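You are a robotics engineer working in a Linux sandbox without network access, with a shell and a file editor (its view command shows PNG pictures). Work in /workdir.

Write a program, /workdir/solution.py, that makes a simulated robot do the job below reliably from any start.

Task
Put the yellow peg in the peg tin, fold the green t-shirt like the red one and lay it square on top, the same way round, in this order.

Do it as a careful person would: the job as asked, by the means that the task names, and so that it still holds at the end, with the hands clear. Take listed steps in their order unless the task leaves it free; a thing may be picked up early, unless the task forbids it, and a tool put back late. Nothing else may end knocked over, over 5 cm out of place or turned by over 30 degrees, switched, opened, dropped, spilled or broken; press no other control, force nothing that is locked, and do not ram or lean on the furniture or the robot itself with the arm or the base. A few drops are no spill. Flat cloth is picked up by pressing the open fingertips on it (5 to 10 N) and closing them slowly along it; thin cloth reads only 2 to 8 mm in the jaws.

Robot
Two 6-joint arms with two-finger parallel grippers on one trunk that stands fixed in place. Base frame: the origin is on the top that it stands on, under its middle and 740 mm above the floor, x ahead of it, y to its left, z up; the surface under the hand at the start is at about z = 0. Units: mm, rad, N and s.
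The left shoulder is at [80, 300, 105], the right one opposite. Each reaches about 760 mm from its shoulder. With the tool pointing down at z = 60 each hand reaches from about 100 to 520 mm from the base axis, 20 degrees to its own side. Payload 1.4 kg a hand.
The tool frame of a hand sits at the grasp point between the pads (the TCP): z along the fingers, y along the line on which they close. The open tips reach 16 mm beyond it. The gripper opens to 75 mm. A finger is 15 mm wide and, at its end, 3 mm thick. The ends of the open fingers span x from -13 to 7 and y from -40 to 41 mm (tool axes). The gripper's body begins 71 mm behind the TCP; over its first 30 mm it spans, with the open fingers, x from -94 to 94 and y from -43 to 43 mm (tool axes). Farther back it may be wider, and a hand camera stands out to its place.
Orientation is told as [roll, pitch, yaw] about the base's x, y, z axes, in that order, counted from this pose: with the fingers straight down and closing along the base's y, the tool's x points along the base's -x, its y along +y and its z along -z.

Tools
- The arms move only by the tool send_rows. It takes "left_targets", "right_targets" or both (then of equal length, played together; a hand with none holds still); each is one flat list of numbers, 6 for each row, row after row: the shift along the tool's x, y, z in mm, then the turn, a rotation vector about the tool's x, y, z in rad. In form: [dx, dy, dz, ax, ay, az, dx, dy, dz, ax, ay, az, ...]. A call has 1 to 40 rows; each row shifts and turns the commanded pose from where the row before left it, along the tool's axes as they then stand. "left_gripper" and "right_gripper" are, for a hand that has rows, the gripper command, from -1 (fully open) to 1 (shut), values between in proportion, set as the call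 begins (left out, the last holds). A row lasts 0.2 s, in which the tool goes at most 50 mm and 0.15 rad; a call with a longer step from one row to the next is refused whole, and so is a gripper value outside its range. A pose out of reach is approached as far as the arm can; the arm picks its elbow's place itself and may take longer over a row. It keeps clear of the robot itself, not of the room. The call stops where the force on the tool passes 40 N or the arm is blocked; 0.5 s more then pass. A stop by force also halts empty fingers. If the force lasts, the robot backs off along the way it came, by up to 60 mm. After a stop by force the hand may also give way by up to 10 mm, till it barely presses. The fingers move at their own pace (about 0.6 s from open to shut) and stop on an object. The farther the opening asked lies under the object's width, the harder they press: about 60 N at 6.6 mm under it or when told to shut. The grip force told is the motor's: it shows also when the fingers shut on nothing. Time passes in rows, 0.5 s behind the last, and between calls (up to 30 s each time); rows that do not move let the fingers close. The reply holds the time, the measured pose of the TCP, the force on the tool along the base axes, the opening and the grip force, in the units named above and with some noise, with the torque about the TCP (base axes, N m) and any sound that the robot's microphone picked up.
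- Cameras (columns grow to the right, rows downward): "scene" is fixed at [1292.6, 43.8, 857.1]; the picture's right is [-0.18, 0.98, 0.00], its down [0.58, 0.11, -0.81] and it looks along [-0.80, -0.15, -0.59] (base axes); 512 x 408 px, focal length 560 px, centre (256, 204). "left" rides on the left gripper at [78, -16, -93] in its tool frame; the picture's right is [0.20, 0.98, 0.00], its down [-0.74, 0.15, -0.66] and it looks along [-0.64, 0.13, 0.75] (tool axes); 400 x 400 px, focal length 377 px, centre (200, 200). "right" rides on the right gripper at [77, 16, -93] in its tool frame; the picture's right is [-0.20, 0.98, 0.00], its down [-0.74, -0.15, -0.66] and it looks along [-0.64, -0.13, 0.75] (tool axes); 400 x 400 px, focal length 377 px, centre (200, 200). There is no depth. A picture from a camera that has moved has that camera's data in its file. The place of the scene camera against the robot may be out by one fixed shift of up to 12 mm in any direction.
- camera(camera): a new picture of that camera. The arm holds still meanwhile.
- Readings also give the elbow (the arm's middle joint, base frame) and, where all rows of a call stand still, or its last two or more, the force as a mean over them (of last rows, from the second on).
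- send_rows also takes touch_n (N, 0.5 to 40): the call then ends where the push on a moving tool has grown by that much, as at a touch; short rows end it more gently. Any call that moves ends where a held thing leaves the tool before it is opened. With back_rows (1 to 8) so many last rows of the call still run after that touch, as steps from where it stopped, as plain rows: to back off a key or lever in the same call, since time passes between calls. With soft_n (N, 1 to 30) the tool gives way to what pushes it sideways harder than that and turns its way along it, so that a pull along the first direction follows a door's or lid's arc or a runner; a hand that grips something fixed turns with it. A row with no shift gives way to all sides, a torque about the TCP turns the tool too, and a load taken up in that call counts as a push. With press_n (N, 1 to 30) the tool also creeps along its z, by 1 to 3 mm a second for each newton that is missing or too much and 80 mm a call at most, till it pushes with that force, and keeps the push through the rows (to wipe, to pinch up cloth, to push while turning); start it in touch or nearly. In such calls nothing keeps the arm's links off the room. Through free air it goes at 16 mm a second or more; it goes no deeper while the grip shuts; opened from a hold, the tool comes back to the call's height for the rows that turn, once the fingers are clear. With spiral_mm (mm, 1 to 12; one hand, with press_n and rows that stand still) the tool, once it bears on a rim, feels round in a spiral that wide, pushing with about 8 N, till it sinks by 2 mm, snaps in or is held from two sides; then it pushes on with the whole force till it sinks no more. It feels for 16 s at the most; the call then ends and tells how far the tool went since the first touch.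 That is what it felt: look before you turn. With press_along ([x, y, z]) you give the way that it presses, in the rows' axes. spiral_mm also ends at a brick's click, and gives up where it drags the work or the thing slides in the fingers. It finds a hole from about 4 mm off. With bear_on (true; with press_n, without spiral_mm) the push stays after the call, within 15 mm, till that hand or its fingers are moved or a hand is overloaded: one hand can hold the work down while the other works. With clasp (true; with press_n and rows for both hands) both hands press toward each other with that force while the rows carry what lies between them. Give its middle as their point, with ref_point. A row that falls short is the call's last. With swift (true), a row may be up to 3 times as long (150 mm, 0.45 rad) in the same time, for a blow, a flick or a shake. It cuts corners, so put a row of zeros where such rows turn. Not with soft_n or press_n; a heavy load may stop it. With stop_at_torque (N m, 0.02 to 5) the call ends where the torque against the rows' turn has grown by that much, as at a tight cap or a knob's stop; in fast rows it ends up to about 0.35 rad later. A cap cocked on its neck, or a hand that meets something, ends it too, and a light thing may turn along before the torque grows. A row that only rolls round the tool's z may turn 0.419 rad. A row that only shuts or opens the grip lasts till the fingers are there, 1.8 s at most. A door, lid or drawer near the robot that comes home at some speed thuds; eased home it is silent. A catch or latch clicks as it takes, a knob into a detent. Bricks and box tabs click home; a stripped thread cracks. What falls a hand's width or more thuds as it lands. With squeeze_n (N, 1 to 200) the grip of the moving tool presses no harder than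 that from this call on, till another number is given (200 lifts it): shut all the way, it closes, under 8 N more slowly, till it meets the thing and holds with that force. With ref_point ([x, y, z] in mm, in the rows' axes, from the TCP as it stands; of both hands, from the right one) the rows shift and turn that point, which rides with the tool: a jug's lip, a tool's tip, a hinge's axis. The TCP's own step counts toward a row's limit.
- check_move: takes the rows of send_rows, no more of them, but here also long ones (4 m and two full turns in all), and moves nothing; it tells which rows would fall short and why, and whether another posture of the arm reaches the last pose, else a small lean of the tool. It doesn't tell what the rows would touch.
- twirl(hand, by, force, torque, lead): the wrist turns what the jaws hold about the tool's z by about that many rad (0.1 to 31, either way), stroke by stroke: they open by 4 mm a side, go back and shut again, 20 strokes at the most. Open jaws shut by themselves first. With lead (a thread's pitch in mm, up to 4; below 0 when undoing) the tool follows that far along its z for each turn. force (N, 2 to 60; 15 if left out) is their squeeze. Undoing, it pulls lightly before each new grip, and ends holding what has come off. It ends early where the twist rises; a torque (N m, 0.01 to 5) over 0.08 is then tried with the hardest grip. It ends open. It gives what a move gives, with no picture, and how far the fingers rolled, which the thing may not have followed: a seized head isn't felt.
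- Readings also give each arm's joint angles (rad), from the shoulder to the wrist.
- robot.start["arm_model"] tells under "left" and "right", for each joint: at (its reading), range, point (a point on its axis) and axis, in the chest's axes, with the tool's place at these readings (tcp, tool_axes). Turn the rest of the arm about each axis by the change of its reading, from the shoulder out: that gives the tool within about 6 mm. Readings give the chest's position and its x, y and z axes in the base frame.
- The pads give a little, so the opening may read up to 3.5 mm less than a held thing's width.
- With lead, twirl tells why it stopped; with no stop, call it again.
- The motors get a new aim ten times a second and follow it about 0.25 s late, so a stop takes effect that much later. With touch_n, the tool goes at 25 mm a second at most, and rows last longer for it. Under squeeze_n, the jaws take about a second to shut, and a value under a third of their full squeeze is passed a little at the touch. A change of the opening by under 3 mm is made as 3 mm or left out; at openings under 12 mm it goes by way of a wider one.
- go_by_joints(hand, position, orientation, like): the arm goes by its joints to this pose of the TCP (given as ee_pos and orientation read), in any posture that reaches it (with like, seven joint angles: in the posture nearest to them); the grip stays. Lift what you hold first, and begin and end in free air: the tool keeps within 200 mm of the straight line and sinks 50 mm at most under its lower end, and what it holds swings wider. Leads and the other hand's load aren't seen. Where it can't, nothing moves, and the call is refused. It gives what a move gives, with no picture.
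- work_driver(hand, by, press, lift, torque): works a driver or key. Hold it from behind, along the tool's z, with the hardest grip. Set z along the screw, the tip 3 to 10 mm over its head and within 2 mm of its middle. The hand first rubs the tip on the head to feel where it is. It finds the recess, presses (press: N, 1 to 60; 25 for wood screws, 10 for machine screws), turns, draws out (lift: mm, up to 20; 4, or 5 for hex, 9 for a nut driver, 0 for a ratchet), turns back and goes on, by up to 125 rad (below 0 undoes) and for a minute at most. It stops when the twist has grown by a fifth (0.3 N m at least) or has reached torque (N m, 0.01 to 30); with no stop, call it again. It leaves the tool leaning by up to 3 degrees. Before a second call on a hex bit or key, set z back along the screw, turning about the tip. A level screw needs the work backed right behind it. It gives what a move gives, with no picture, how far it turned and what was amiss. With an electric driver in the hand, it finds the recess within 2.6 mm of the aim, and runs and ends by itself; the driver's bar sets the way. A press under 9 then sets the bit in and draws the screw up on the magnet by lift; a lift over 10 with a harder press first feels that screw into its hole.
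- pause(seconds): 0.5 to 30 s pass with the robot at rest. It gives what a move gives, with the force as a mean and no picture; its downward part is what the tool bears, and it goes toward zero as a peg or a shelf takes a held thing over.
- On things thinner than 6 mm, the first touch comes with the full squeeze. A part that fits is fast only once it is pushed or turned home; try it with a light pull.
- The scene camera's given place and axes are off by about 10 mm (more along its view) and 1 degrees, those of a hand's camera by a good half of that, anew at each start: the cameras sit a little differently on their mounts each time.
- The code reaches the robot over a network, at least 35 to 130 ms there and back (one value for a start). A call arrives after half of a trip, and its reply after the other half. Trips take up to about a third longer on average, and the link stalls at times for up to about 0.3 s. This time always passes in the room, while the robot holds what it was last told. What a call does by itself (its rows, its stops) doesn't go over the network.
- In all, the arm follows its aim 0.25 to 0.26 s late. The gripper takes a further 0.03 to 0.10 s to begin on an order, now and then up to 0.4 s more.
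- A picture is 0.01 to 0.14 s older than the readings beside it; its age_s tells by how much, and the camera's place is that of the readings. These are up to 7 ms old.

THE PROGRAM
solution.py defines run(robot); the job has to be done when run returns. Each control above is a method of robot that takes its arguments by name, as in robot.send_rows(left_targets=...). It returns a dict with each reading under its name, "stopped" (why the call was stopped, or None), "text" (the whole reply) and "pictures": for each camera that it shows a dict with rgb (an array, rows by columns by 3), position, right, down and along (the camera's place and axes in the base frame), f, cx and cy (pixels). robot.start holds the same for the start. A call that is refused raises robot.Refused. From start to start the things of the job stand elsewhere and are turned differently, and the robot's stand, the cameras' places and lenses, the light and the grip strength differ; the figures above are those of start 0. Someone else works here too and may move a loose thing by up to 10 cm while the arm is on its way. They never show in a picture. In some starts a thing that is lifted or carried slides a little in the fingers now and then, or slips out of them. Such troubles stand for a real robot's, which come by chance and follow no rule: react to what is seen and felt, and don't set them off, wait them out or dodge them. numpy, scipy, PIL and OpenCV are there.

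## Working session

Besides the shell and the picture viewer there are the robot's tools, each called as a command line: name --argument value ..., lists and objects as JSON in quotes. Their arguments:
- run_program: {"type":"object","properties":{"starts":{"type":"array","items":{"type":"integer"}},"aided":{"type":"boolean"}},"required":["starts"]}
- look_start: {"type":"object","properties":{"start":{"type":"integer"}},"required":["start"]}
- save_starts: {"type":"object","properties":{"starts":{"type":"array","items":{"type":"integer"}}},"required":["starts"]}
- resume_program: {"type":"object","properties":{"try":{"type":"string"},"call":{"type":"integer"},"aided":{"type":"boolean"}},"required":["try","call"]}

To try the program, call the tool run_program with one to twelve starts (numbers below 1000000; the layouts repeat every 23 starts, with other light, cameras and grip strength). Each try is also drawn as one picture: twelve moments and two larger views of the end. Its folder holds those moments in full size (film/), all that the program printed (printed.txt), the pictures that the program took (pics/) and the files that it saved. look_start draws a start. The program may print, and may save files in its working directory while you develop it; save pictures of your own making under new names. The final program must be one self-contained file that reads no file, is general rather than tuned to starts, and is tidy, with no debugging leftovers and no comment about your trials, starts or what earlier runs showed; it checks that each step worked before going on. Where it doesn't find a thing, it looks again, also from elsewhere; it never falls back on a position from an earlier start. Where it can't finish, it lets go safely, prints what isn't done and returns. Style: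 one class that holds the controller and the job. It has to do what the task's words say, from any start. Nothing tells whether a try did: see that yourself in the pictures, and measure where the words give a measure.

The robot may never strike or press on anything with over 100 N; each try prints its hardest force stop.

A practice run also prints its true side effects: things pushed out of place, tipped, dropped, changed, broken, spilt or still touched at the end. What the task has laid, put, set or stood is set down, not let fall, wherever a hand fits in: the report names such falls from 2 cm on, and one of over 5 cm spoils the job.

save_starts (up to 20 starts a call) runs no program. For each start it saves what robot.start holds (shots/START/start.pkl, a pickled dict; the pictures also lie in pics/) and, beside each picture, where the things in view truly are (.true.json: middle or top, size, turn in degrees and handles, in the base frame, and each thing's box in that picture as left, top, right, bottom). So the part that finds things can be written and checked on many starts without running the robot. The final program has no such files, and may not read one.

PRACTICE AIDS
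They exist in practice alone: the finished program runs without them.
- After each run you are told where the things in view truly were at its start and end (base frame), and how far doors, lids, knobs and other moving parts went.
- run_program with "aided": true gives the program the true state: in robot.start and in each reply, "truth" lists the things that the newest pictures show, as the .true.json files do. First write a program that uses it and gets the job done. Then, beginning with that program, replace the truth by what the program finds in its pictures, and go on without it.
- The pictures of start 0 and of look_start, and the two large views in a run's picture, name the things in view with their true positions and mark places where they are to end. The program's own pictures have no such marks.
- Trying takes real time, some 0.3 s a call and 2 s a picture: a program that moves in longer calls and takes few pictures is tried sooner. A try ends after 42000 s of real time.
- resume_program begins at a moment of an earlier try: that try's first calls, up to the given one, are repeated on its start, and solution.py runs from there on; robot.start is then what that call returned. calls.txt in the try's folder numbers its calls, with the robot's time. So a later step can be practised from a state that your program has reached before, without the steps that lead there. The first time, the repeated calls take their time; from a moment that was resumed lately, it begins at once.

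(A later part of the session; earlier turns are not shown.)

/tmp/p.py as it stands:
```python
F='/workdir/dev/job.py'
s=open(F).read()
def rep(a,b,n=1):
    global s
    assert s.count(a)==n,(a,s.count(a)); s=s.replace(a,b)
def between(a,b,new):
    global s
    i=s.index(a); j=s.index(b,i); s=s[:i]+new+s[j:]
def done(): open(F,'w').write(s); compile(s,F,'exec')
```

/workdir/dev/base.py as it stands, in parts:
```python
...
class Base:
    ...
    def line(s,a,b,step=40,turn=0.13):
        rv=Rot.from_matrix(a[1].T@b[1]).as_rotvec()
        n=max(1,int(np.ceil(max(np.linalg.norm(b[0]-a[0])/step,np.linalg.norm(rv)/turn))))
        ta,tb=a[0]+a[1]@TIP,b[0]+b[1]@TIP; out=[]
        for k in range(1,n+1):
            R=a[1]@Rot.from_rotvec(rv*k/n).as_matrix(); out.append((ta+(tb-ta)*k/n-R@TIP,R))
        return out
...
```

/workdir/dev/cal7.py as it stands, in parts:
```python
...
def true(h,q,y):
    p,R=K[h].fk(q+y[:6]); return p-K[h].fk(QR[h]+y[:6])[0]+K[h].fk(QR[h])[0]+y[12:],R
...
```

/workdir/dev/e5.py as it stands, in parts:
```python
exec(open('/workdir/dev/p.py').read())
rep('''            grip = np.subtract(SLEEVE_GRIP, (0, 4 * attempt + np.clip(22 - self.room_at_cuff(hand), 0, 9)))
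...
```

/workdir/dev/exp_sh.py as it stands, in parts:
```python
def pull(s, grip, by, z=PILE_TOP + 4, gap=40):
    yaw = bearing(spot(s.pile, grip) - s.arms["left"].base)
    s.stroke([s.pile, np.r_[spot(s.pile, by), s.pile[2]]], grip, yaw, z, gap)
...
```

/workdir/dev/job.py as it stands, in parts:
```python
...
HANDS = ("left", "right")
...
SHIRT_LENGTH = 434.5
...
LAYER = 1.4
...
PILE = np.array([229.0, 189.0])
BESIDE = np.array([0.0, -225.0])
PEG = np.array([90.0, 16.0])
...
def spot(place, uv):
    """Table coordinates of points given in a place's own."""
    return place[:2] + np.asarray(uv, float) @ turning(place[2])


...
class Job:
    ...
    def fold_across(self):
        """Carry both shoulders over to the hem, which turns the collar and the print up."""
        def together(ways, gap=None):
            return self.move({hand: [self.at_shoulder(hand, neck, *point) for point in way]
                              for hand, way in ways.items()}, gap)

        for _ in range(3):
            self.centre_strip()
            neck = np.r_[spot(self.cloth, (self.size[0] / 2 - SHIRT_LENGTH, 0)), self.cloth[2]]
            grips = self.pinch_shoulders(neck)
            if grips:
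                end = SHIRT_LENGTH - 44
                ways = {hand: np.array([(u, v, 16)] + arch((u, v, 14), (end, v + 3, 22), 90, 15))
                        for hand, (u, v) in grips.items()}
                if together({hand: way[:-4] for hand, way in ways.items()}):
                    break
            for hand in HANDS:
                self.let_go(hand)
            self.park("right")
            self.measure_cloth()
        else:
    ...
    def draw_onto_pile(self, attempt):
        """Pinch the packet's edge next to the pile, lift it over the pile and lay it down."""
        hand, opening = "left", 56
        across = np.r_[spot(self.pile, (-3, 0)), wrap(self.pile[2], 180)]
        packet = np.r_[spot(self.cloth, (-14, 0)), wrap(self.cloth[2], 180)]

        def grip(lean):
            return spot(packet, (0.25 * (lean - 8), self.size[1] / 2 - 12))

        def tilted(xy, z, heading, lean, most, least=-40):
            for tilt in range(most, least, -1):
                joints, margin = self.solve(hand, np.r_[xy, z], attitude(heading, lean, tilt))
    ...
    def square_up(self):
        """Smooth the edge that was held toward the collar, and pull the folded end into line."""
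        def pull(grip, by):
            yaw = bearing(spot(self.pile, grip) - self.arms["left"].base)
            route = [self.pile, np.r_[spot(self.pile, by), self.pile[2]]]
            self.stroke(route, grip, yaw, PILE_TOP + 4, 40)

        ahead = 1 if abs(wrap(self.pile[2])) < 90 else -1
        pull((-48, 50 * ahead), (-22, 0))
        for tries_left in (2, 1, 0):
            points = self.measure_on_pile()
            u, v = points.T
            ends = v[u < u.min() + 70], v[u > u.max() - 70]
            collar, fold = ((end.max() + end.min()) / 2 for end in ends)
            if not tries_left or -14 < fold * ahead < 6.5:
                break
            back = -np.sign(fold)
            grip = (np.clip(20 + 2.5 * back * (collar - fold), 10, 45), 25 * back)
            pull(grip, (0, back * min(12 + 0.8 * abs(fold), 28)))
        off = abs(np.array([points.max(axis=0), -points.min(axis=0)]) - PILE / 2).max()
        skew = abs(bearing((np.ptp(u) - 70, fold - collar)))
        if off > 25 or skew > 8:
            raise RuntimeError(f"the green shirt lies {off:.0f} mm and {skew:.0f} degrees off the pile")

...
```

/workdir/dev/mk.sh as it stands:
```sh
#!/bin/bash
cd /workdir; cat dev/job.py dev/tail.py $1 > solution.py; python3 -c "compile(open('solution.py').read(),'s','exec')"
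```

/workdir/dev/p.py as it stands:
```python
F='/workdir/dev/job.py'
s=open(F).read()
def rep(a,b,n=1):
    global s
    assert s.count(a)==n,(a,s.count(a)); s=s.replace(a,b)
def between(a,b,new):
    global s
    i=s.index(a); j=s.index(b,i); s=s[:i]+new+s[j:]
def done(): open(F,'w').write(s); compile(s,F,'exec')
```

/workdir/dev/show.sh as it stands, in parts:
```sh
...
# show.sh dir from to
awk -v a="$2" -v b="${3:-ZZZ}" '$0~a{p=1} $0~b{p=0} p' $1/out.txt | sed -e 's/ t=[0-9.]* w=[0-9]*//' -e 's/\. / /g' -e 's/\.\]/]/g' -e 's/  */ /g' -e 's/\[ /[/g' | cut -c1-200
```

View /workdir/view/t.png

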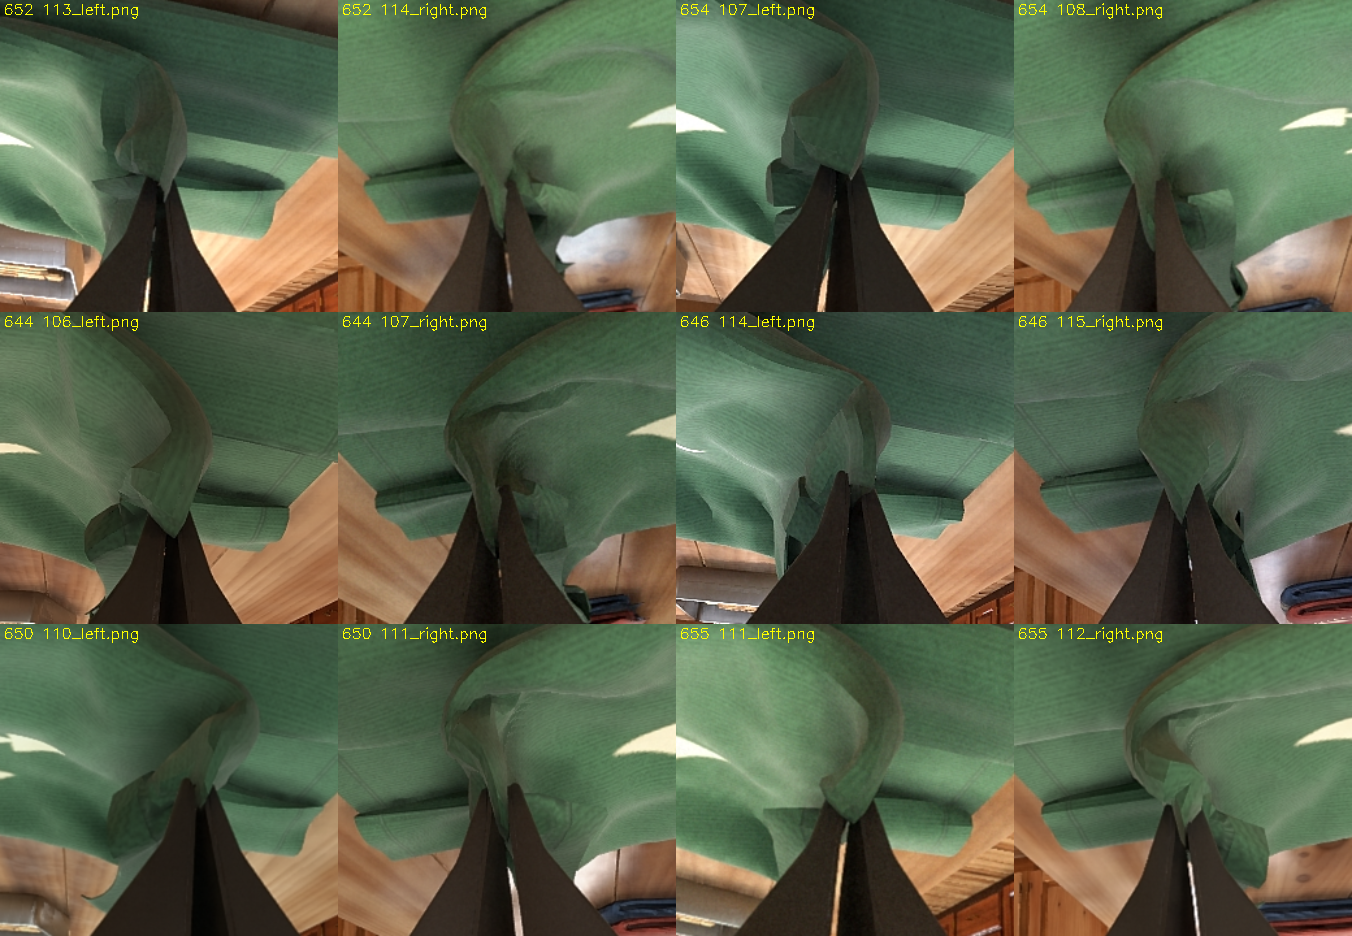

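```bash
cd /workdir/dev; cat > hs.py <<'E'
from rl import *
import re
f=lambda s:np.array([float(x) for x in re.findall(r'-?\d+\.?\d*',s)])
A=[];B=[]
for d in sorted(sum((glob.glob('../runs/%s_*'%b) for b in sys.argv[1:]),[])):
    T=open(d+'/out.txt').read(); H=re.findall(r'REP hull(.*)',T); U=re.findall(r'REP   true(.*?)ang',T)
    if not H: continue
    c=f(U[-1]).reshape(4,2); A.append(np.r_[f(H[0]),c.min(0),c.max(0)][:7]); B.append(np.r_[f(H[-1]),c.min(0),c.max(0)])
np.set_printoptions(suppress=True,linewidth=150)
for n,X in(('first',A),('last',B)): X=np.array(X); print(n,X.mean(0).round(1),X.std(0).round(1))
E
python3 hs.py 049 051; python3 hs.py 051
python3 - <<'E'
exec(open('/workdir/dev/p.py').read())
rep("BESIDE = np.array([0.0, -225.0])","BESIDE = np.array([0.0, -236.0])")
rep('''        """Carry both shoulders over to the hem, which turns the collar and the print up."""
''','''        """Carry both shoulders over to the hem, which turns the collar and the print up.

        A thin pinch has less cloth beyond it, so it is carried farther.
        """
''')
rep('''                end = SHIRT_LENGTH - 44
''','''                thinner = 4.4 * LAYER - sum(map(self.gap, HANDS))
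                end = SHIRT_LENGTH - 40 + np.clip(6 * thinner, -8, 10)
''')
rep('''"""Smooth the edge that was held toward the collar, and pull the folded end into line."""''','''"""Smooth both shoulders toward the collar end, and pull the folded end into line."""''')
rep('''        pull((-48, 50 * ahead), (-22, 0))
''','''        for side in (-ahead, ahead):
            pull((-44, 50 * side), (-22, 0))
''')
rep("across = np.r_[spot(self.pile, (-3, 0))","across = np.r_[spot(self.pile, (3, 0))")
done()
E
```

```text
first [-107.3  -96.   106.5  101.2   -1.2    2.3    3.4] [6.4 8.7 6.2 5.6 2.7 8.1 6.7]
last [-110.9  -99.2  105.    96.4    1.1   -0.2   -1.  -108.1  -93.5  101.7   95.1] [5.8 6.1 6.5 4.6 3.  5.1 5.1 7.2 7.5 6.8 6.8]
first [-106.1  -97.8  107.7  100.7   -1.7    0.5    1.5] [6.3 8.6 6.3 4.8 3.1 6.1 6.9]
last [-110.8 -100.2  105.8   95.8    0.8   -1.3   -2.3 -108.7  -94.4  103.    94.8] [4.9 6.7 6.6 3.8 3.  5.2 5.1 7.1 8.5 5.2 6.9]
```

```bash
cd /workdir/dev && timeout 560 python3 dry.py $(seq 0 22) 2>&1 | tail -24 | cut -c1-150; cd ..; dev/mk.sh
```

```text
== 15
The peg is in the tin and the green shirt lies folded on the red one.
  time 297.8 looks 35
== 16
The peg is in the tin and the green shirt lies folded on the red one.
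  time 296.0 looks 34
== 17
The peg is in the tin and the green shirt lies folded on the red one.
  time 309.6 looks 36
== 18
The peg is in the tin and the green shirt lies folded on the red one.
  time 276.8 looks 32
== 19
The peg is in the tin and the green shirt lies folded on the red one.
  time 304.0 looks 36
== 20
The peg is in the tin and the green shirt lies folded on the red one.
  time 331.2 looks 40
== 21
The peg is in the tin and the green shirt lies folded on the red one.
  time 299.6 looks 36
== 22
The peg is in the tin and the green shirt lies folded on the red one.
  time 303.4 looks 35
```

run_program --starts '[656,657,658,659,660,661,662,663,664,665,666,670]' --aided true

```text
start 656: the program ran to its end; ended at 360 s after 152 calls; force stops 0; side effects: none; picture: runs/054_start656/film.png
truly, at the start (base frame, mm): yellow peg middle [511.0, -317.0, 8.0], turned 84.0 degrees; camp tin top [351.0, -311.0, 4.0], turned 124.0 degrees; green t-shirt middle [345.0, 55.0, 2.0], its own corners (two of the hem, then the upper outer ends) [[566.0, 235.0, 2.0], [586.0, -97.0, 2.0], [246.0, -204.0, 3.0], [215.0, 299.0, 3.0]], the middle of its top edge [142.0, 42.0, 2.0], 100% lying open; dolly peg middle [376.0, -340.0, 12.0], turned -146.0 degrees; peg tin middle [351.0, -311.0, 18.0], turned 124.0 degrees; dolly peg middle [356.0, -331.0, 12.0], turned 34.0 degrees; folded red t-shirt middle [362.0, 487.0, 31.0], turned 71.0 degrees; folded blue t-shirt middle [367.0, 493.0, 10.0], turned 69.0 degrees; battery charger middle [440.0, -680.0, 150.0], turned -90.0 degrees; kitchen scale tare button middle [65.0, -594.0, 139.0], slid to -0.0 (shut 0.0, open 2.0)
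truly, at the end (base frame, mm): yellow peg middle [344.0, -293.0, 12.0], turned 35.0 degrees; camp tin top [351.0, -311.0, 4.0], turned 124.0 degrees; green t-shirt middle [357.0, 480.0, 54.0], its own corners (two of the hem, then the upper outer ends) [[235.0, 466.0, 53.0], [279.0, 555.0, 44.0], [332.0, 441.0, 55.0], [344.0, 533.0, 53.0]], the middle of its top edge [261.0, 504.0, 59.0], 26% lying open; lamp battery middle [270.0, -620.0, 141.0], turned 94.0 degrees; folded red t-shirt middle [362.0, 487.0, 31.0], turned 71.0 degrees; dolly peg middle [356.0, -331.0, 12.0], turned 34.0 degrees; kitchen scale tare button middle [65.0, -594.0, 139.0], slid to -0.0 (shut 0.0, open 2.0); peg tin middle [351.0, -311.0, 18.0], turned 124.0 degrees; dolly peg middle [376.0, -340.0, 12.0], turned -146.0 degrees; folded blue t-shirt middle [367.0, 493.0, 10.0], turned 69.0 degrees; lamp battery middle [270.0, -700.0, 141.0], turned 97.0 degrees; kitchen scale middle [120.0, -680.0, 129.0], turned 180.0 degrees; battery charger middle [440.0, -680.0, 150.0], turned -90.0 degrees
truly, parts that move: kitchen scale tare button slides from 0 (shut) to 2 (open) mm: -0 at the start, -0 to -0 on the way, -0 at the end

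start 657: the program ran to its end; ended at 381 s after 152 calls; force stops 0; side effects: none; picture: runs/054_start657/film.png
truly, at the start (base frame, mm): yellow peg middle [542.0, -146.0, 8.0], turned 111.0 degrees; camp tin top [308.0, -237.0, 4.0], turned 71.0 degrees; green t-shirt middle [331.0, 171.0, 2.0], its own corners (two of the hem, then the upper outer ends) [[559.0, 342.0, 2.0], [566.0, 9.0, 2.0], [221.0, -84.0, 3.0], [211.0, 421.0, 3.0]], the middle of its top edge [128.0, 167.0, 2.0], 100% lying open; dolly peg middle [301.0, -274.0, 12.0], turned 161.0 degrees; peg tin middle [308.0, -237.0, 18.0], turned 71.0 degrees; dolly peg middle [296.0, -253.0, 12.0], turned -19.0 degrees; folded red t-shirt middle [388.0, 554.0, 31.0], turned 79.0 degrees; folded blue t-shirt middle [391.0, 565.0, 10.0], turned 76.0 degrees
truly, at the end (base frame, mm): yellow peg middle [320.0, -213.0, 12.0], turned 163.0 degrees; camp tin top [308.0, -237.0, 4.0], turned 71.0 degrees; green t-shirt middle [387.0, 552.0, 53.0], its own corners (two of the hem, then the upper outer ends) [[282.0, 533.0, 48.0], [311.0, 622.0, 44.0], [349.0, 512.0, 54.0], [356.0, 593.0, 48.0]], the middle of its top edge [282.0, 574.0, 43.0], 27% lying open; lamp battery middle [220.0, -520.0, 141.0], turned 94.0 degrees; battery charger middle [390.0, -580.0, 150.0], turned -90.0 degrees; kitchen scale middle [70.0, -580.0, 129.0], turned 180.0 degrees; dolly peg middle [301.0, -274.0, 12.0], turned 161.0 degrees; dolly peg middle [296.0, -253.0, 12.0], turned -19.0 degrees; folded red t-shirt middle [388.0, 554.0, 31.0], turned 79.0 degrees; peg tin middle [308.0, -237.0, 18.0], turned 71.0 degrees; folded blue t-shirt middle [391.0, 565.0, 10.0], turned 76.0 degrees

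start 658: the program ran to its end; ended at 358 s after 146 calls; force stops 0; side effects: none; picture: runs/054_start658/film.png
truly, at the start (base frame, mm): yellow peg middle [489.0, -406.0, 8.0], turned -56.0 degrees; camp tin top [478.0, -224.0, 4.0], turned 78.0 degrees; green t-shirt middle [434.0, 46.0, 2.0], its own corners (two of the hem, then the upper outer ends) [[677.0, 196.0, 2.0], [653.0, -137.0, 2.0], [301.0, -197.0, 3.0], [338.0, 307.0, 3.0]], the middle of its top edge [232.0, 61.0, 2.0], 100% lying open; dolly peg middle [467.0, -242.0, 12.0], turned -12.0 degrees; dolly peg middle [475.0, -263.0, 12.0], turned 168.0 degrees; peg tin middle [478.0, -224.0, 18.0], turned 78.0 degrees; folded red t-shirt middle [431.0, 445.0, 31.0], turned 115.0 degrees; folded blue t-shirt middle [429.0, 455.0, 10.0], turned 113.0 degrees; battery charger middle [490.0, -680.0, 150.0], turned -90.0 degrees; lamp battery middle [320.0, -700.0, 141.0], turned 97.0 degrees; kitchen scale middle [170.0, -680.0, 129.0], turned 180.0 degrees
truly, at the end (base frame, mm): yellow peg middle [486.0, -205.0, 12.0], turned -12.0 degrees; camp tin top [478.0, -224.0, 4.0], turned 78.0 degrees; green t-shirt middle [430.0, 454.0, 54.0], its own corners (two of the hem, then the upper outer ends) [[349.0, 393.0, 47.0], [339.0, 476.0, 43.0], [402.0, 446.0, 51.0], [376.0, 469.0, 53.0]], the middle of its top edge [335.0, 415.0, 44.0], 26% lying open; lamp battery middle [320.0, -620.0, 141.0], turned 94.0 degrees; folded red t-shirt middle [431.0, 445.0, 31.0], turned 115.0 degrees; kitchen scale middle [170.0, -680.0, 129.0], turned 180.0 degrees; lamp battery middle [320.0, -700.0, 141.0], turned 97.0 degrees; dolly peg middle [467.0, -242.0, 12.0], turned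 -12.0 degrees; dolly peg middle [475.0, -263.0, 12.0], turned 168.0 degrees; peg tin middle [478.0, -224.0, 18.0], turned 78.0 degrees; battery charger middle [490.0, -680.0, 150.0], turned -90.0 degrees
truly, parts that move: battery charger power button slides from 0 (shut) to 3 (open) mm: -0 at the start, -0 to -0 on the way, -0 at the end

start 659: the program ran to its end; ended at 344 s after 127 calls; force stops 0; side effects: none; picture: runs/054_start659/film.png
truly, at the start (base frame, mm): yellow peg middle [482.0, -188.0, 8.0], turned 67.0 degrees; camp tin top [347.0, -225.0, 4.0], turned 119.0 degrees; green t-shirt middle [326.0, 146.0, 2.0], its own corners (two of the hem, then the upper outer ends) [[567.0, 299.0, 2.0], [547.0, -34.0, 2.0], [197.0, -99.0, 3.0], [226.0, 405.0, 3.0]], the middle of its top edge [123.0, 158.0, 2.0], 100% lying open; dolly peg middle [370.0, -256.0, 12.0], turned -151.0 degrees; dolly peg middle [350.0, -245.0, 12.0], turned 29.0 degrees; peg tin middle [347.0, -225.0, 18.0], turned 119.0 degrees; kitchen scale middle [70.0, -580.0, 129.0], turned 180.0 degrees
truly, at the end (base frame, mm): yellow peg middle [345.0, -201.0, 12.0], turned 30.0 degrees; camp tin top [347.0, -225.0, 4.0], turned 119.0 degrees; green t-shirt middle [358.0, 64.0, 7.0], its own corners (two of the hem, then the upper outer ends) [[581.0, 90.0, 7.0], [582.0, 21.0, 7.0], [257.0, 115.0, 17.0], [239.0, 6.0, 24.0]], the middle of its top edge [163.0, 70.0, 2.0], 49% lying open; lamp battery middle [220.0, -520.0, 141.0], turned 94.0 degrees; battery charger middle [390.0, -580.0, 150.0], turned -90.0 degrees; kitchen scale tare button middle [15.0, -494.0, 139.0], slid to -0.0 (shut 0.0, open 2.0); kitchen scale middle [70.0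, -580.0, 129.0], turned 180.0 degrees; dolly peg middle [350.0, -245.0, 12.0], turned 29.0 degrees; dolly peg middle [370.0, -256.0, 12.0], turned -151.0 degrees; peg tin middle [347.0, -225.0, 18.0], turned 119.0 degrees
truly, parts that move: kitchen scale tare button slides from 0 (shut) to 2 (open) mm: -0 at the start, -0 to -0 on the way, -0 at the end

start 660: the program ran to its end; ended at 331 s after 139 calls; force stops 0; side effects: none; picture: runs/054_start660/film.png
truly, at the start (base frame, mm): yellow peg middle [473.0, -204.0, 8.0], turned -53.0 degrees; camp tin top [317.0, -258.0, 4.0], turned 102.0 degrees; green t-shirt middle [346.0, 147.0, 2.0], its own corners (two of the hem, then the upper outer ends) [[578.0, 313.0, 2.0], [577.0, -20.0, 2.0], [230.0, -105.0, 3.0], [232.0, 400.0, 3.0]], the middle of its top edge [143.0, 148.0, 2.0], 100% lying open; dolly peg middle [330.0, -294.0, 12.0], turned -168.0 degrees; dolly peg middle [315.0, -278.0, 12.0], turned 12.0 degrees; peg tin middle [317.0, -258.0, 18.0], turned 102.0 degrees; folded blue t-shirt middle [450.0, 543.0, 10.0], turned 115.0 degrees; kitchen scale middle [120.0, -630.0, 129.0], turned 180.0 degrees
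truly, at the end (base frame, mm): yellow peg middle [318.0, -235.0, 12.0], turned 13.0 degrees; camp tin top [317.0, -258.0, 4.0], turned 102.0 degrees; green t-shirt middle [459.0, 534.0, 53.0], its own corners (two of the hem, then the upper outer ends) [[375.0, 454.0, 49.0], [343.0, 531.0, 48.0], [481.0, 556.0, 50.0], [412.0, 562.0, 51.0]], the middle of its top edge [363.0, 503.0, 48.0], 28% lying open; lamp battery middle [270.0, -570.0, 141.0], turned 94.0 degrees; kitchen scale tare button middle [65.0, -544.0, 139.0], slid to -0.0 (shut 0.0, open 2.0); dolly peg middle [330.0, -294.0, 12.0], turned -168.0 degrees; dolly peg middle [315.0, -278.0, 12.0], turned 12.0 degrees; kitchen scale middle [120.0, -630.0, 129.0], turned 180.0 degrees; peg tin middle [317.0, -258.0, 18.0], turned 102.0 degrees; folded red t-shirt middle [452.0, 531.0, 31.0], turned 118.0 degrees; folded blue t-shirt middle [450.0, 543.0, 10.0], turned 115.0 degrees
truly, parts that move: kitchen scale tare button slides from 0 (shut) to 2 (open) mm: -0 at the start, -0 to -0 on the way, -0 at the end

start 661: the program ran to its end; ended at 386 s after 147 calls; force stops 0; side effects: none; picture: runs/054_start661/film.png
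truly, at the start (base frame, mm): yellow peg middle [515.0, -236.0, 8.0], turned 60.0 degrees; camp tin top [469.0, -116.0, 4.0], turned 96.0 degrees; green t-shirt middle [355.0, 179.0, 2.0], its own corners (two of the hem, then the upper outer ends) [[591.0, 340.0, 2.0], [582.0, 7.0, 2.0], [233.0, -70.0, 3.0], [247.0, 434.0, 3.0]], the middle of its top edge [152.0, 184.0, 2.0], 100% lying open; dolly peg middle [477.0, -153.0, 12.0], turned -174.0 degrees; dolly peg middle [463.0, -135.0, 12.0], turned 6.0 degrees; peg tin middle [469.0, -116.0, 18.0], turned 96.0 degrees; kitchen scale middle [120.0, -580.0, 129.0], turned 180.0 degrees
truly, at the end (base frame, mm): yellow peg middle [469.0, -94.0, 12.0], turned 5.0 degrees; camp tin top [469.0, -116.0, 4.0], turned 96.0 degrees; green t-shirt middle [330.0, 560.0, 53.0], its own corners (two of the hem, then the upper outer ends) [[231.0, 528.0, 49.0], [231.0, 599.0, 49.0], [304.0, 527.0, 54.0], [298.0, 599.0, 50.0]], the middle of its top edge [225.0, 539.0, 49.0], 26% lying open; lamp battery middle [270.0, -520.0, 141.0], turned 94.0 degrees; kitchen scale tare button middle [65.0, -494.0, 139.0], slid to -0.0 (shut 0.0, open 2.0); kitchen scale middle [120.0, -580.0, 129.0], turned 180.0 degrees; battery charger middle [440.0, -580.0, 150.0], turned -90.0 degrees; folded red t-shirt middle [321.0, 568.0, 31.0], turned 96.0 degrees; folded blue t-shirt middle [319.0, 573.0, 10.0], turned 93.0 degrees
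truly, parts that move: kitchen scale tare button slides from 0 (shut) to 2 (open) mm: -0 at the start, -0 to -0 on the way, -0 at the end

start 662: the program ran to its end; ended at 325 s after 135 calls; force stops 0; side effects: none; picture: runs/054_start662/film.png
truly, at the start (base frame, mm): yellow peg middle [427.0, -303.0, 8.0], turned -94.0 degrees; camp tin top [312.0, -202.0, 4.0], turned 112.0 degrees; green t-shirt middle [355.0, 145.0, 2.0], its own corners (two of the hem, then the upper outer ends) [[573.0, 328.0, 2.0], [598.0, -4.0, 2.0], [262.0, -114.0, 2.0], [221.0, 388.0, 3.0]], the middle of its top edge [153.0, 129.0, 2.0], 100% lying open; dolly peg middle [331.0, -235.0, 12.0], turned -158.0 degrees; dolly peg middle [313.0, -222.0, 12.0], turned 22.0 degrees; peg tin middle [312.0, -202.0, 18.0], turned 112.0 degrees; folded red t-shirt middle [449.0, 556.0, 31.0], turned 60.0 degrees; folded blue t-shirt middle [456.0, 558.0, 10.0], turned 57.0 degrees
truly, at the end (base frame, mm): yellow peg middle [312.0, -179.0, 12.0], turned -156.0 degrees; camp tin top [312.0, -202.0, 4.0], turned 112.0 degrees; green t-shirt middle [452.0, 547.0, 54.0], its own corners (two of the hem, then the upper outer ends) [[349.0, 576.0, 48.0], [399.0, 638.0, 44.0], [424.0, 533.0, 54.0], [465.0, 612.0, 52.0]], the middle of its top edge [367.0, 602.0, 51.0], 25% lying open; lamp battery middle [270.0, -520.0, 141.0], turned 94.0 degrees; battery charger middle [440.0, -580.0, 150.0], turned -90.0 degrees; dolly peg middle [331.0, -235.0, 12.0], turned -158.0 degrees; dolly peg middle [313.0, -222.0, 12.0], turned 22.0 degrees; peg tin middle [312.0, -202.0, 18.0], turned 112.0 degrees; folded red t-shirt middle [448.0, 556.0, 31.0], turned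 60.0 degrees; folded blue t-shirt middle [456.0, 558.0, 10.0], turned 57.0 degrees

start 663: the program ran to its end; ended at 397 s after 157 calls; force stops 0; side effects: none; picture: runs/054_start663/film.png
truly, at the start (base frame, mm): yellow peg middle [509.0, -238.0, 8.0], turned 66.0 degrees; camp tin top [352.0, -314.0, 4.0], turned 55.0 degrees; green t-shirt middle [321.0, 61.0, 2.0], its own corners (two of the hem, then the upper outer ends) [[538.0, 246.0, 2.0], [565.0, -85.0, 2.0], [227.0, -199.0, 3.0], [186.0, 304.0, 3.0]], the middle of its top edge [119.0, 45.0, 2.0], 100% lying open; peg tin middle [352.0, -314.0, 18.0], turned 55.0 degrees; dolly peg middle [336.0, -326.0, 12.0], turned -35.0 degrees; dolly peg middle [335.0, -348.0, 12.0], turned 145.0 degrees; folded red t-shirt middle [486.0, 396.0, 31.0], turned 94.0 degrees; folded blue t-shirt middle [484.0, 403.0, 10.0], turned 91.0 degrees; lamp battery middle [270.0, -620.0, 141.0], turned 94.0 degrees; battery charger middle [440.0, -680.0, 150.0], turned -90.0 degrees
truly, at the end (base frame, mm): yellow peg middle [373.0, -297.0, 12.0], turned -38.0 degrees; camp tin top [352.0, -314.0, 4.0], turned 55.0 degrees; green t-shirt middle [499.0, 398.0, 53.0], its own corners (two of the hem, then the upper outer ends) [[375.0, 368.0, 50.0], [391.0, 451.0, 49.0], [483.0, 363.0, 54.0], [492.0, 442.0, 50.0]], the middle of its top edge [407.0, 394.0, 47.0], 27% lying open; lamp battery middle [270.0, -620.0, 141.0], turned 94.0 degrees; dolly peg middle [335.0, -348.0, 12.0], turned 145.0 degrees; dolly peg middle [336.0, -326.0, 12.0], turned -35.0 degrees; peg tin middle [352.0, -314.0, 18.0], turned 55.0 degrees; lamp battery middle [270.0, -700.0, 141.0], turned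 97.0 degrees; folded red t-shirt middle [486.0, 396.0, 31.0], turned 94.0 degrees; kitchen scale middle [120.0, -680.0, 129.0], turned 180.0 degrees; battery charger middle [440.0, -680.0, 150.0], turned -90.0 degrees; folded blue t-shirt middle [484.0, 403.0, 10.0], turned 91.0 degrees

start 664: the program ran to its end; ended at 384 s after 153 calls; force stops 0; side effects: none; picture: runs/054_start664/film.png
truly, at the start (base frame, mm): yellow peg middle [550.0, -78.0, 8.0], turned 119.0 degrees; camp tin top [404.0, -212.0, 4.0], turned 94.0 degrees; green t-shirt middle [325.0, 166.0, 2.0], its own corners (two of the hem, then the upper outer ends) [[563.0, 323.0, 2.0], [549.0, -10.0, 2.0], [199.0, -81.0, 3.0], [221.0, 423.0, 3.0]], the middle of its top edge [122.0, 175.0, 2.0], 100% lying open; dolly peg middle [412.0, -250.0, 12.0], turned -176.0 degrees; dolly peg middle [398.0, -231.0, 12.0], turned 4.0 degrees; peg tin middle [404.0, -212.0, 18.0], turned 94.0 degrees; lamp battery middle [270.0, -520.0, 141.0], turned 94.0 degrees; kitchen scale tare button middle [65.0, -494.0, 139.0], slid to -0.0 (shut 0.0, open 2.0); kitchen scale middle [120.0, -580.0, 129.0], turned 180.0 degrees
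truly, at the end (base frame, mm): yellow peg middle [410.0, -191.0, 12.0], turned -177.0 degrees; camp tin top [404.0, -212.0, 4.0], turned 94.0 degrees; green t-shirt middle [382.0, 562.0, 54.0], its own corners (two of the hem, then the upper outer ends) [[283.0, 518.0, 49.0], [276.0, 601.0, 48.0], [370.0, 520.0, 54.0], [341.0, 618.0, 51.0]], the middle of its top edge [280.0, 554.0, 50.0], 25% lying open; lamp battery middle [270.0, -520.0, 141.0], turned 94.0 degrees; lamp battery middle [270.0, -600.0, 141.0], turned 97.0 degrees; kitchen scale tare button middle [65.0, -494.0, 139.0], slid to -0.0 (shut 0.0, open 2.0); kitchen scale middle [120.0, -580.0, 129.0], turned 180.0 degrees; battery charger middle [440.0, -580.0, 150.0], turned -90.0 degrees; folded red t-shirt middle [381.0, 565.0, 31.0], turned 91.0 degrees; dolly peg middle [398.0, -231.0, 12.0], turned 4.0 degrees; dolly peg middle [412.0, -250.0, 12.0], turned -176.0 degrees; folded blue t-shirt middle [382.0, 573.0, 10.0], turned 88.0 degrees; peg tin middle [404.0, -212.0, 18.0], turned 94.0 degrees
truly, parts that move: kitchen scale tare button slides from 0 (shut) to 2 (open) mm: -0 at the start, -0 to -0 on the way, -0 at the end

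start 665: the program ran to its end; ended at 390 s after 160 calls; force stops 0; side effects: none; picture: runs/054_start665/film.png
truly, at the start (base frame, mm): yellow peg middle [565.0, -92.0, 8.0], turned -67.0 degrees; camp tin top [395.0, -203.0, 4.0], turned 111.0 degrees; green t-shirt middle [329.0, 167.0, 2.0], its own corners (two of the hem, then the upper outer ends) [[573.0, 315.0, 2.0], [547.0, -17.0, 2.0], [195.0, -75.0, 3.0], [234.0, 428.0, 3.0]], the middle of its top edge [127.0, 183.0, 2.0], 100% lying open; dolly peg middle [413.0, -237.0, 12.0], turned -159.0 degrees; dolly peg middle [395.0, -224.0, 12.0], turned 21.0 degrees; peg tin middle [395.0, -203.0, 18.0], turned 111.0 degrees; lamp battery middle [270.0, -520.0, 141.0], turned 94.0 degrees; folded red t-shirt middle [323.0, 544.0, 31.0], turned 89.0 degrees; folded blue t-shirt middle [324.0, 554.0, 10.0], turned 86.0 degrees; kitchen scale tare button middle [65.0, -494.0, 139.0], slid to -0.0 (shut 0.0, open 2.0); kitchen scale middle [120.0, -580.0, 129.0], turned 180.0 degrees
truly, at the end (base frame, mm): yellow peg middle [395.0, -182.0, 12.0], turned -159.0 degrees; camp tin top [395.0, -203.0, 4.0], turned 111.0 degrees; green t-shirt middle [328.0, 544.0, 54.0], its own corners (two of the hem, then the upper outer ends) [[214.0, 488.0, 49.0], [233.0, 604.0, 44.0], [308.0, 543.0, 51.0], [289.0, 571.0, 47.0]], the middle of its top edge [230.0, 547.0, 59.0], 28% lying open; lamp battery middle [270.0, -520.0, 141.0], turned 94.0 degrees; kitchen scale tare button middle [65.0, -494.0, 139.0], slid to -0.0 (shut 0.0, open 2.0); kitchen scale middle [120.0, -580.0, 129.0], turned 180.0 degrees; battery charger middle [440.0, -580.0, 150.0], turned -90.0 degrees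; folded red t-shirt middle [323.0, 544.0, 31.0], turned 89.0 degrees; folded blue t-shirt middle [324.0, 554.0, 10.0], turned 86.0 degrees; dolly peg middle [395.0, -224.0, 12.0], turned 21.0 degrees; dolly peg middle [413.0, -237.0, 12.0], turned -159.0 degrees; peg tin middle [395.0, -203.0, 18.0], turned 111.0 degrees
truly, parts that move: kitchen scale tare button slides from 0 (shut) to 2 (open) mm: -0 at the start, -0 to -0 on the way, -0 at the end

start 666: the program ran to its end; ended at 354 s after 146 calls; force stops 0; side effects: none; picture: runs/054_start666/film.png
truly, at the start (base frame, mm): yellow peg middle [464.0, -291.0, 8.0], turned -58.0 degrees; camp tin top [262.0, -186.0, 4.0], turned 66.0 degrees; green t-shirt middle [338.0, 168.0, 2.0], its own corners (two of the hem, then the upper outer ends) [[582.0, 315.0, 2.0], [555.0, -17.0, 2.0], [203.0, -75.0, 3.0], [244.0, 428.0, 3.0]], the middle of its top edge [136.0, 184.0, 2.0], 100% lying open; dolly peg middle [251.0, -223.0, 12.0], turned 156.0 degrees; peg tin middle [262.0, -186.0, 18.0], turned 66.0 degrees; dolly peg middle [248.0, -201.0, 12.0], turned -24.0 degrees; folded red t-shirt middle [467.0, 524.0, 31.0], turned 98.0 degrees; lamp battery middle [270.0, -520.0, 141.0], turned 94.0 degrees; folded blue t-shirt middle [465.0, 528.0, 10.0], turned 95.0 degrees; battery charger middle [440.0, -580.0, 150.0], turned -90.0 degrees; lamp battery middle [270.0, -600.0, 141.0], turned 97.0 degrees; kitchen scale middle [120.0, -580.0, 129.0], turned 180.0 degrees
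truly, at the end (base frame, mm): yellow peg middle [274.0, -165.0, 12.0], turned -23.0 degrees; camp tin top [262.0, -186.0, 4.0], turned 66.0 degrees; green t-shirt middle [473.0, 520.0, 53.0], its own corners (two of the hem, then the upper outer ends) [[374.0, 474.0, 48.0], [370.0, 552.0, 48.0], [452.0, 477.0, 53.0], [434.0, 569.0, 51.0]], the middle of its top edge [371.0, 518.0, 50.0], 27% lying open; lamp battery middle [270.0, -520.0, 141.0], turned 94.0 degrees; lamp battery middle [270.0, -600.0, 141.0], turned 97.0 degrees; kitchen scale middle [120.0, -580.0, 129.0], turned 180.0 degrees; battery charger middle [440.0, -580.0, 150.0], turned -90.0 degrees; dolly peg middle [251.0, -223.0, 12.0], turned 156.0 degrees; dolly peg middle [248.0, -201.0, 12.0], turned -24.0 degrees; peg tin middle [262.0, -186.0, 18.0], turned 66.0 degrees; folded red t-shirt middle [467.0, 524.0, 31.0], turned 98.0 degrees; folded blue t-shirt middle [465.0, 528.0, 10.0], turned 95.0 degrees; wind-up lantern crank middle [432.0, -800.0, 339.0], turned to 0.0 degrees (shut 0.0, open 360.0)
truly, parts that move: wind-up lantern crank turns from 0 (shut) to 360 (open) degrees: 0 at the start, 0 to 0 on the way, 0 at the end

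start 670: the program ran to its end; ended at 597 s after 214 calls; force stops 0; side effects: none; picture: runs/054_start670/film.png
truly, at the start (base frame, mm): yellow peg middle [563.0, -205.0, 8.0], turned -58.0 degrees; camp tin top [492.0, -324.0, 4.0], turned 95.0 degrees; green t-shirt middle [296.0, 48.0, 2.0], its own corners (two of the hem, then the upper outer ends) [[532.0, 208.0, 2.0], [523.0, -125.0, 2.0], [174.0, -201.0, 3.0], [189.0, 303.0, 2.0]], the middle of its top edge [93.0, 54.0, 2.0], 100% lying open; dolly peg middle [487.0, -343.0, 12.0], turned 5.0 degrees; peg tin middle [492.0, -324.0, 18.0], turned 95.0 degrees; dolly peg middle [501.0, -361.0, 12.0], turned -175.0 degrees; folded red t-shirt middle [444.0, 461.0, 31.0], turned 104.0 degrees; folded blue t-shirt middle [442.0, 463.0, 10.0], turned 102.0 degrees
truly, at the end (base frame, mm): yellow peg middle [487.0, -308.0, 12.0], turned 6.0 degrees; camp tin top [492.0, -324.0, 4.0], turned 95.0 degrees; green t-shirt middle [462.0, 414.0, 41.0], its own corners (two of the hem, then the upper outer ends) [[464.0, 254.0, 8.0], [388.0, 295.0, 6.0], [409.0, 414.0, 53.0], [438.0, 350.0, 30.0]], the middle of its top edge [360.0, 465.0, 43.0], 38% lying open; folded red t-shirt middle [444.0, 461.0, 31.0], turned 104.0 degrees; dolly peg middle [487.0, -343.0, 12.0], turned 5.0 degrees; dolly peg middle [501.0, -361.0, 12.0], turned -175.0 degrees; peg tin middle [492.0, -324.0, 18.0], turned 95.0 degrees
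```

```bash
cd /workdir && cp dev/job_052.py solution.py; awk '/===== folding the shirt across/,0' runs/054_start659/out.txt | grep -v -e TRUTH -e '  truth' | cut -c1-150 | sed 's/  */ /g; s/\. / /g; s/ w=[0-9]*//' | head -70
```

```text
#91 t=264.0 ===== folding the shirt across
#93 t=270.2 stroke left [356 93 8.] err [ 1 -2 14.] F [-0 -1 8.] gap 74.8
#94 t=271.9 stroke left [388 28 9.] err [-6 13 15.] F [-7 7 2.] gap 74.8
#95 t=272.9 stroke left [395 14 9.] err [-4 12 15.] F [-9 10 2.] gap 74.8
#96 t=274.4 rise left [397 15 68.] err [ 1 2 -8.] F [ 4 -2 -0.] gap 74.8
#98 t=279.4 find the folded shirt pic 33 [376.6 60.7 -1.1 438.5 171.3] 1
#100 t=285.7 neck left [161.4 64.8 -1.1] None
#101 t=286.9 let_go left [193 193 124.] err [-0 -0 -0.] F [0 1 1.] gap 74.8
#102 t=288.3 rise left [193 194 127.] err [-0 1 -3.] F [-0 1 -2.] gap 74.8
#103 t=289.5 let_go right [ 284 -402 321.] err [ 1 2 -1.] F [-0 -2 -2.] gap 74.8
#104 t=290.9 rise right [ 284 -400 321.] err [0 2 0.] F [1 2 1.] gap 74.8
#107 t=297.5 find the folded shirt pic 35 [376.9 60.8 -1.1 437 171.2] 1
#109 t=304.1 neck left [161 64.9 -1.1] None
#110 t=305.3 let_go left [193 193 124.] err [-0 0 -0.] F [-0 0 0.] gap 74.8
#111 t=306.7 rise left [194 192 131.] err [ 1 -1 1.] F [ 2 -1 2.] gap 74.8
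#112 t=307.9 let_go right [ 281 -403 320.] err [ 1 1 -0.] F [ 1 -1 -1.] gap 74.8
#113 t=309.3 rise right [ 282 -403 320.] err [ 0 1 -0.] F [ 0 -1 -1.] gap 74.8
#116 t=316.1 find the folded shirt pic 37 [377 60.6 -1.1 438 171.6] 1
#118 t=322.8 neck left [161.6 64.7 -1.1] None
#119 t=324.1 let_go left [193 193 124.] err [-0 0 -1.] F [-0 1 -1.] gap 74.8
#120 t=325.5 rise left [193 192 130.] err [-0 -1 -0.] F [ 1 1 -1.] gap 74.8
#121 t=326.6 let_go right [ 281 -405 321.] err [ 1 1 -0.] F [-1 -0 -2.] gap 74.8
#122 t=328.0 rise right [ 281 -405 321.] err [-0 -0 0.] F [-1 -0 -2.] gap 74.8
#125 t=334.9 find the folded shirt pic 39 [376.5 60.2 -1.2 437.6 171.3] 1
Stopped: the shoulders can't be carried to the hem Not done: folding the shirt across, turning the shirt, lining the shirt up with the pile, laying t
```

```bash
cd /workdir && awk '/===== folding the shirt across/,0' runs/054_start670/out.txt | grep -v -e TRUTH -e '  truth' -e 'rise' | cut -c1-150 | sed 's/  */ /g; s/\. / /g; s/ w=[0-9]*//' | head -100
```

```text
#73 t=195.5 ===== folding the shirt across
#75 t=203.7 stroke left [426 45 3.] err [ 1 -3 9.] F [ 4 -4 3.] gap 74.9
#76 t=205.7 stroke left [485 51 5.] err [-8 -2 11.] F [-0 -1 3.] gap 74.9
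#77 t=206.6 stroke left [491 51 6.] err [-9 -3 12.] F [-6 1 2.] gap 74.9
#80 t=211.2 find the folded shirt pic 24 [ 3.581e+02 5.180e+01 -4.000e-01 4.289e+02 1.776e+02] 1
#82 t=217.2 stroke left [480 51 5.] err [ 1 -1 11.] F [-3 2 2.] gap 74.9
#83 t=219.0 stroke left [484 52 6.] err [-9 -1 12.] F [ 5 -3 5.] gap 74.9
#84 t=219.9 stroke left [486 53 5.] err [-15 -1 11.] F [ 4 -4 5.] gap 74.9
#87 t=224.9 find the folded shirt pic 25 [362.8 52.5 -0.7 432.1 178.3] 1
#89 t=231.1 neck left [144.4 55.1 -0.7] [ 2.5 -6.2 -2.2]
#92 t=235.5 neck right [144.4 55.1 -0.7] [ 4 -7.2 -1.1]
#94 t=238.1 pinch_shoulders left [163 120 53.] err [ 0 -1 3.] F [ 3 -0 2.] gap 46.0
#94 t=238.1 pinch_shoulders right [158 -17 55.] err [-0 1 5.] F [1 0 2.] gap 46.0
#95 t=240.1 pinch left [162 120 8.] err [-1 -2 10.] F [-2 3 11.] gap 46.0
#95 t=240.1 pinch right [157 -17 5.] err [-1 2 8.] F [-0 -1 6.] gap 46.0
#96 t=242.0 pinch left [168 110 10.] err [ 6 -12 13.] F [-3 1 7.] gap 1.9
#96 t=242.0 pinch right [160 -11 6.] err [ 2 8 10.] F [-0 -0 5.] gap 2.7
#97 t=245.1 together left [484 120 76.] err [-1 -1 4.] F [-7 1 -4.] gap 1.5
#97 t=245.1 together right [480 -25 76.] err [-3 0 4.] F [-10 -4 -4.] gap 2.7
#99 t=245.1 hem -13.1
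#100 t=246.6 together left [531 119 26.] err [-5 -1 4.] F [-3 -0 -0.] gap 1.5
#100 t=246.6 together right [531 -25 28.] err [-4 1 6.] F [-12 -6 -2.] gap 2.7
#101 t=248.8 together left [539 210 83.] err [ 2 -0 -7.] F [12 -1 3.] gap 19.4
#101 t=248.8 together right [ 534 -116 81.] err [ 1 1 -9.] F [-7 -1 -4.] gap 19.8
#104 t=257.0 find the folded shirt pic 30 [465.9 41.8 181.1 206.9 186.7] 1
#104 t=257.0 ===== turning the shirt
#106 t=259.6 find the red shirt pic 31 [436 466 15.] 1.04
#108 t=266.1 stroke left [468 41 8.] err [ 2 -1 10.] F [ 6 -4 4.] gap 74.5
#109 t=272.6 stroke left [403 153 6.] err [3 3 8.] F [-0 -0 5.] gap 74.5
#110 t=273.6 stroke left [403 152 6.] err [6 5 8.] F [4 0 6.] gap 74.5
#113 t=281.7 find the folded shirt pic 32 [404.7 163.3 11 214.5 188.1] 1
#113 t=281.7 ===== lining the shirt up with the pile
#115 t=284.2 find the red shirt pic 33 [440 468 15.] 1.01
#117 t=292.4 stroke left [407 162 7.] err [ 2 -1 9.] F [ 1 -1 3.] gap 74.5
#118 t=294.1 stroke left [465 228 7.] err [-5 -4 9.] F [-8 -0 1.] gap 74.5
#119 t=295.1 stroke left [470 233 6.] err [-5 -3 8.] F [-7 0 1.] gap 74.5
#122 t=300.9 find the folded shirt pic 34 [463.7 229.1 14.4 214.9 186.9] 1
#124 t=302.8 find the red shirt pic 35 [442 468 15.] 1.01
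#124 t=302.8 ===== laying the shirt on the pile
#126 t=309.9 pinch left [433 306 7.] err [ 1 1 10.] F [-0 1 6.] gap 55.5
#127 t=311.7 pinch left [436 303 7.] err [ 5 -1 11.] F [1 0 4.] gap 3.8
#128 t=315.6 draw_onto_pile left [432 527 57.] err [-1 -0 -1.] F [7 4 3.] gap 3.8
#129 t=317.2 draw_onto_pile left [423 560 117.] err [-1 -1 5.] F [-5 -6 -4.] gap 29.6
#130 t=318.6 ===== squaring the shirt on the pile
#132 t=322.8 find the folded shirt pic 36 [434.7 410.1 65.8 264.2 225 ] 0.9
#134 t=331.2 find the folded shirt pic 37 [434.7 409.2 64.4 256.7 228.4] 0.97
#136 t=339.3 find the folded shirt pic 38 [432.9 402.8 61.4 240.2 237.2] 0.96
#138 t=347.3 find the folded shirt pic 39 [464.2 408.2 68.2 277.4 165.7] 0.94
#138 t=347.3 REP hull [-137 -189.] [120 103.] ang -19 fold -26 collar -56
#138 t=347.3 REP true [[-132, -134], [13, -240], [128, -81], [-53, 103]] ang -42 hem [-31 -94.] neck [-68 10.] top 77.0 red [0 0.]
#140 t=354.2 stroke left [413 410 54.] err [1 2 8.] F [ 1 -0 2.] gap 39.5
#141 t=355.9 stroke left [395 405 47.] err [4 2 1.] F [8 2 3.] gap 39.5
#142 t=356.9 stroke left [390 403 47.] err [3 3 1.] F [5 1 2.] gap 39.5
#145 t=361.5 stroke left [386 507 54.] err [-0 2 8.] F [-0 -0 1.] gap 39.5
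#146 t=363.3 stroke left [368 501 46.] err [ 3 2 -0.] F [6 4 1.] gap 39.5
#147 t=364.2 stroke left [365 499 45.] err [ 2 2 -1.] F [5 3 2.] gap 39.5
#150 t=369.8 find the folded shirt pic 40 [435.4 410.8 66.1 266.1 223.5] 0.76
#152 t=378.2 find the folded shirt pic 41 [427 410.3 64.5 251.8 243.3] 0.9
#154 t=386.4 find the folded shirt pic 42 [425.7 404 61 235 251.9] 0.83
#156 t=394.4 find the folded shirt pic 43 [464.8 398 66 269.4 163.1] 0.81
#158 t=402.7 find the folded shirt pic 44 [425.6 414.9 65.9 255.8 237.7] 0.85
#160 t=411.0 find the folded shirt pic 45 [423.9 425.3 40 225.7 238.2] 0.87
#162 t=419.0 find the folded shirt pic 46 [426.7 407.9 63.9 250.2 245.8] 0.83
#164 t=426.7 find the folded shirt pic 47 [463.8 415.6 98.5 293.1 204.1] 0.85
#164 t=426.7 REP hull [-148 -189.] [118 104.] ang -18 fold -38 collar -50
#164 t=426.7 REP true [[-135, -131], [13, -240], [125, -82], [-69, 108]] ang -41 hem [-31 -95.] neck [-81 9.] top 74.0 red [0 0.]
#166 t=433.6 stroke left [444 496 54.] err [-1 1 8.] F [2 2 2.] gap 39.5
#167 t=435.4 stroke left [438 517 51.] err [ 0 -5 5.] F [-6 -6 -1.] gap 39.5
#168 t=436.4 stroke left [438 521 51.] err [-0 -6 5.] F [-5 -5 -1.] gap 39.5
#171 t=441.9 find the folded shirt pic 48 [432.4 412.7 65.9 264.5 228.5] 0.73
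#173 t=450.4 find the folded shirt pic 49 [455.4 427.4 101 300.1 185.1] 0.82
#175 t=458.5 find the folded shirt pic 50 [459.4 428 101.1 302 192.1] 0.84
#177 t=466.7 find the folded shirt pic 51 [456.2 423.2 95.6 298.5 192 ] 0.89
#179 t=474.9 find the folded shirt pic 52 [423.5 421.2 65.5 261.8 245.6] 0.85
#181 t=483.6 find the folded shirt pic 53 [423.4 418.7 67 258.5 243.3] 0.79
#183 t=491.7 find the folded shirt pic 54 [458.8 428.3 99.1 296.1 195.9] 0.77
#185 t=499.7 find the folded shirt pic 55 [433.3 409.9 62.2 254 237.8] 0.81
#187 t=507.4 find the folded shirt pic 56 [464.2 420.4 98.4 307.4 207.7] 0.92
#187 t=507.4 REP hull [-134 -189.] [119 113.] ang -13 fold -37 collar -38
#187 t=507.4 REP true [[-134, -132], [14, -238], [122, -75], [-67, 119]] ang -42 hem [-31 -95.] neck [-81 21.] top 75.0 red [0 0.]
#189 t=513.9 stroke left [451 498 54.] err [-3 1 8.] F [1 1 0.] gap 39.5
#190 t=515.6 stroke left [445 518 51.] err [-1 -5 5.] F [-11 -7 -3.] gap 39.5
#191 t=516.6 stroke left [445 524 52.] err [-2 -5 6.] F [-4 -4 -1.] gap 39.5
#194 t=522.2 find the folded shirt pic 57 [433.9 413.9 66 266.3 228.5] 0.67
#196 t=530.2 find the folded shirt pic 58 [452.9 425.9 100.2 302.7 180.4] 0.82
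#198 t=538.3 find the folded shirt pic 59 [456.2 426 99.4 302.2 187.8] 0.86
#200 t=546.3 find the folded shirt pic 60 [457.1 424.8 97.6 302.6 189 ] 0.84
#202 t=554.6 find the folded shirt pic 61 [423.5 422.3 64.8 262.1 247.7] 0.81
#204 t=563.0 find the folded shirt pic 62 [422.8 417.2 66.4 256.5 245 ] 0.74
#206 t=571.1 find the folded shirt pic 63 [457.9 428.4 99.1 298.6 193.4] 0.72
#208 t=579.0 find the folded shirt pic 64 [436.5 409.6 61.9 255.7 232.9] 0.77
#210 t=586.6 find the folded shirt pic 65 [464.6 422.4 98.7 308.7 207 ] 0.88
#210 t=586.6 REP hull [-134 -189.] [120 114.] ang -13 fold -39 collar -37
#210 t=586.6 REP true [[-134, -132], [14, -237], [122, -74], [-67, 121]] ang -42 hem [-31 -94.] neck [-81 24.] top 75.0 red [0 0.]
Stopped: the green shirt lies 94 mm and 1 degrees off the pile Not done: squaring the shirt on the pile.
```

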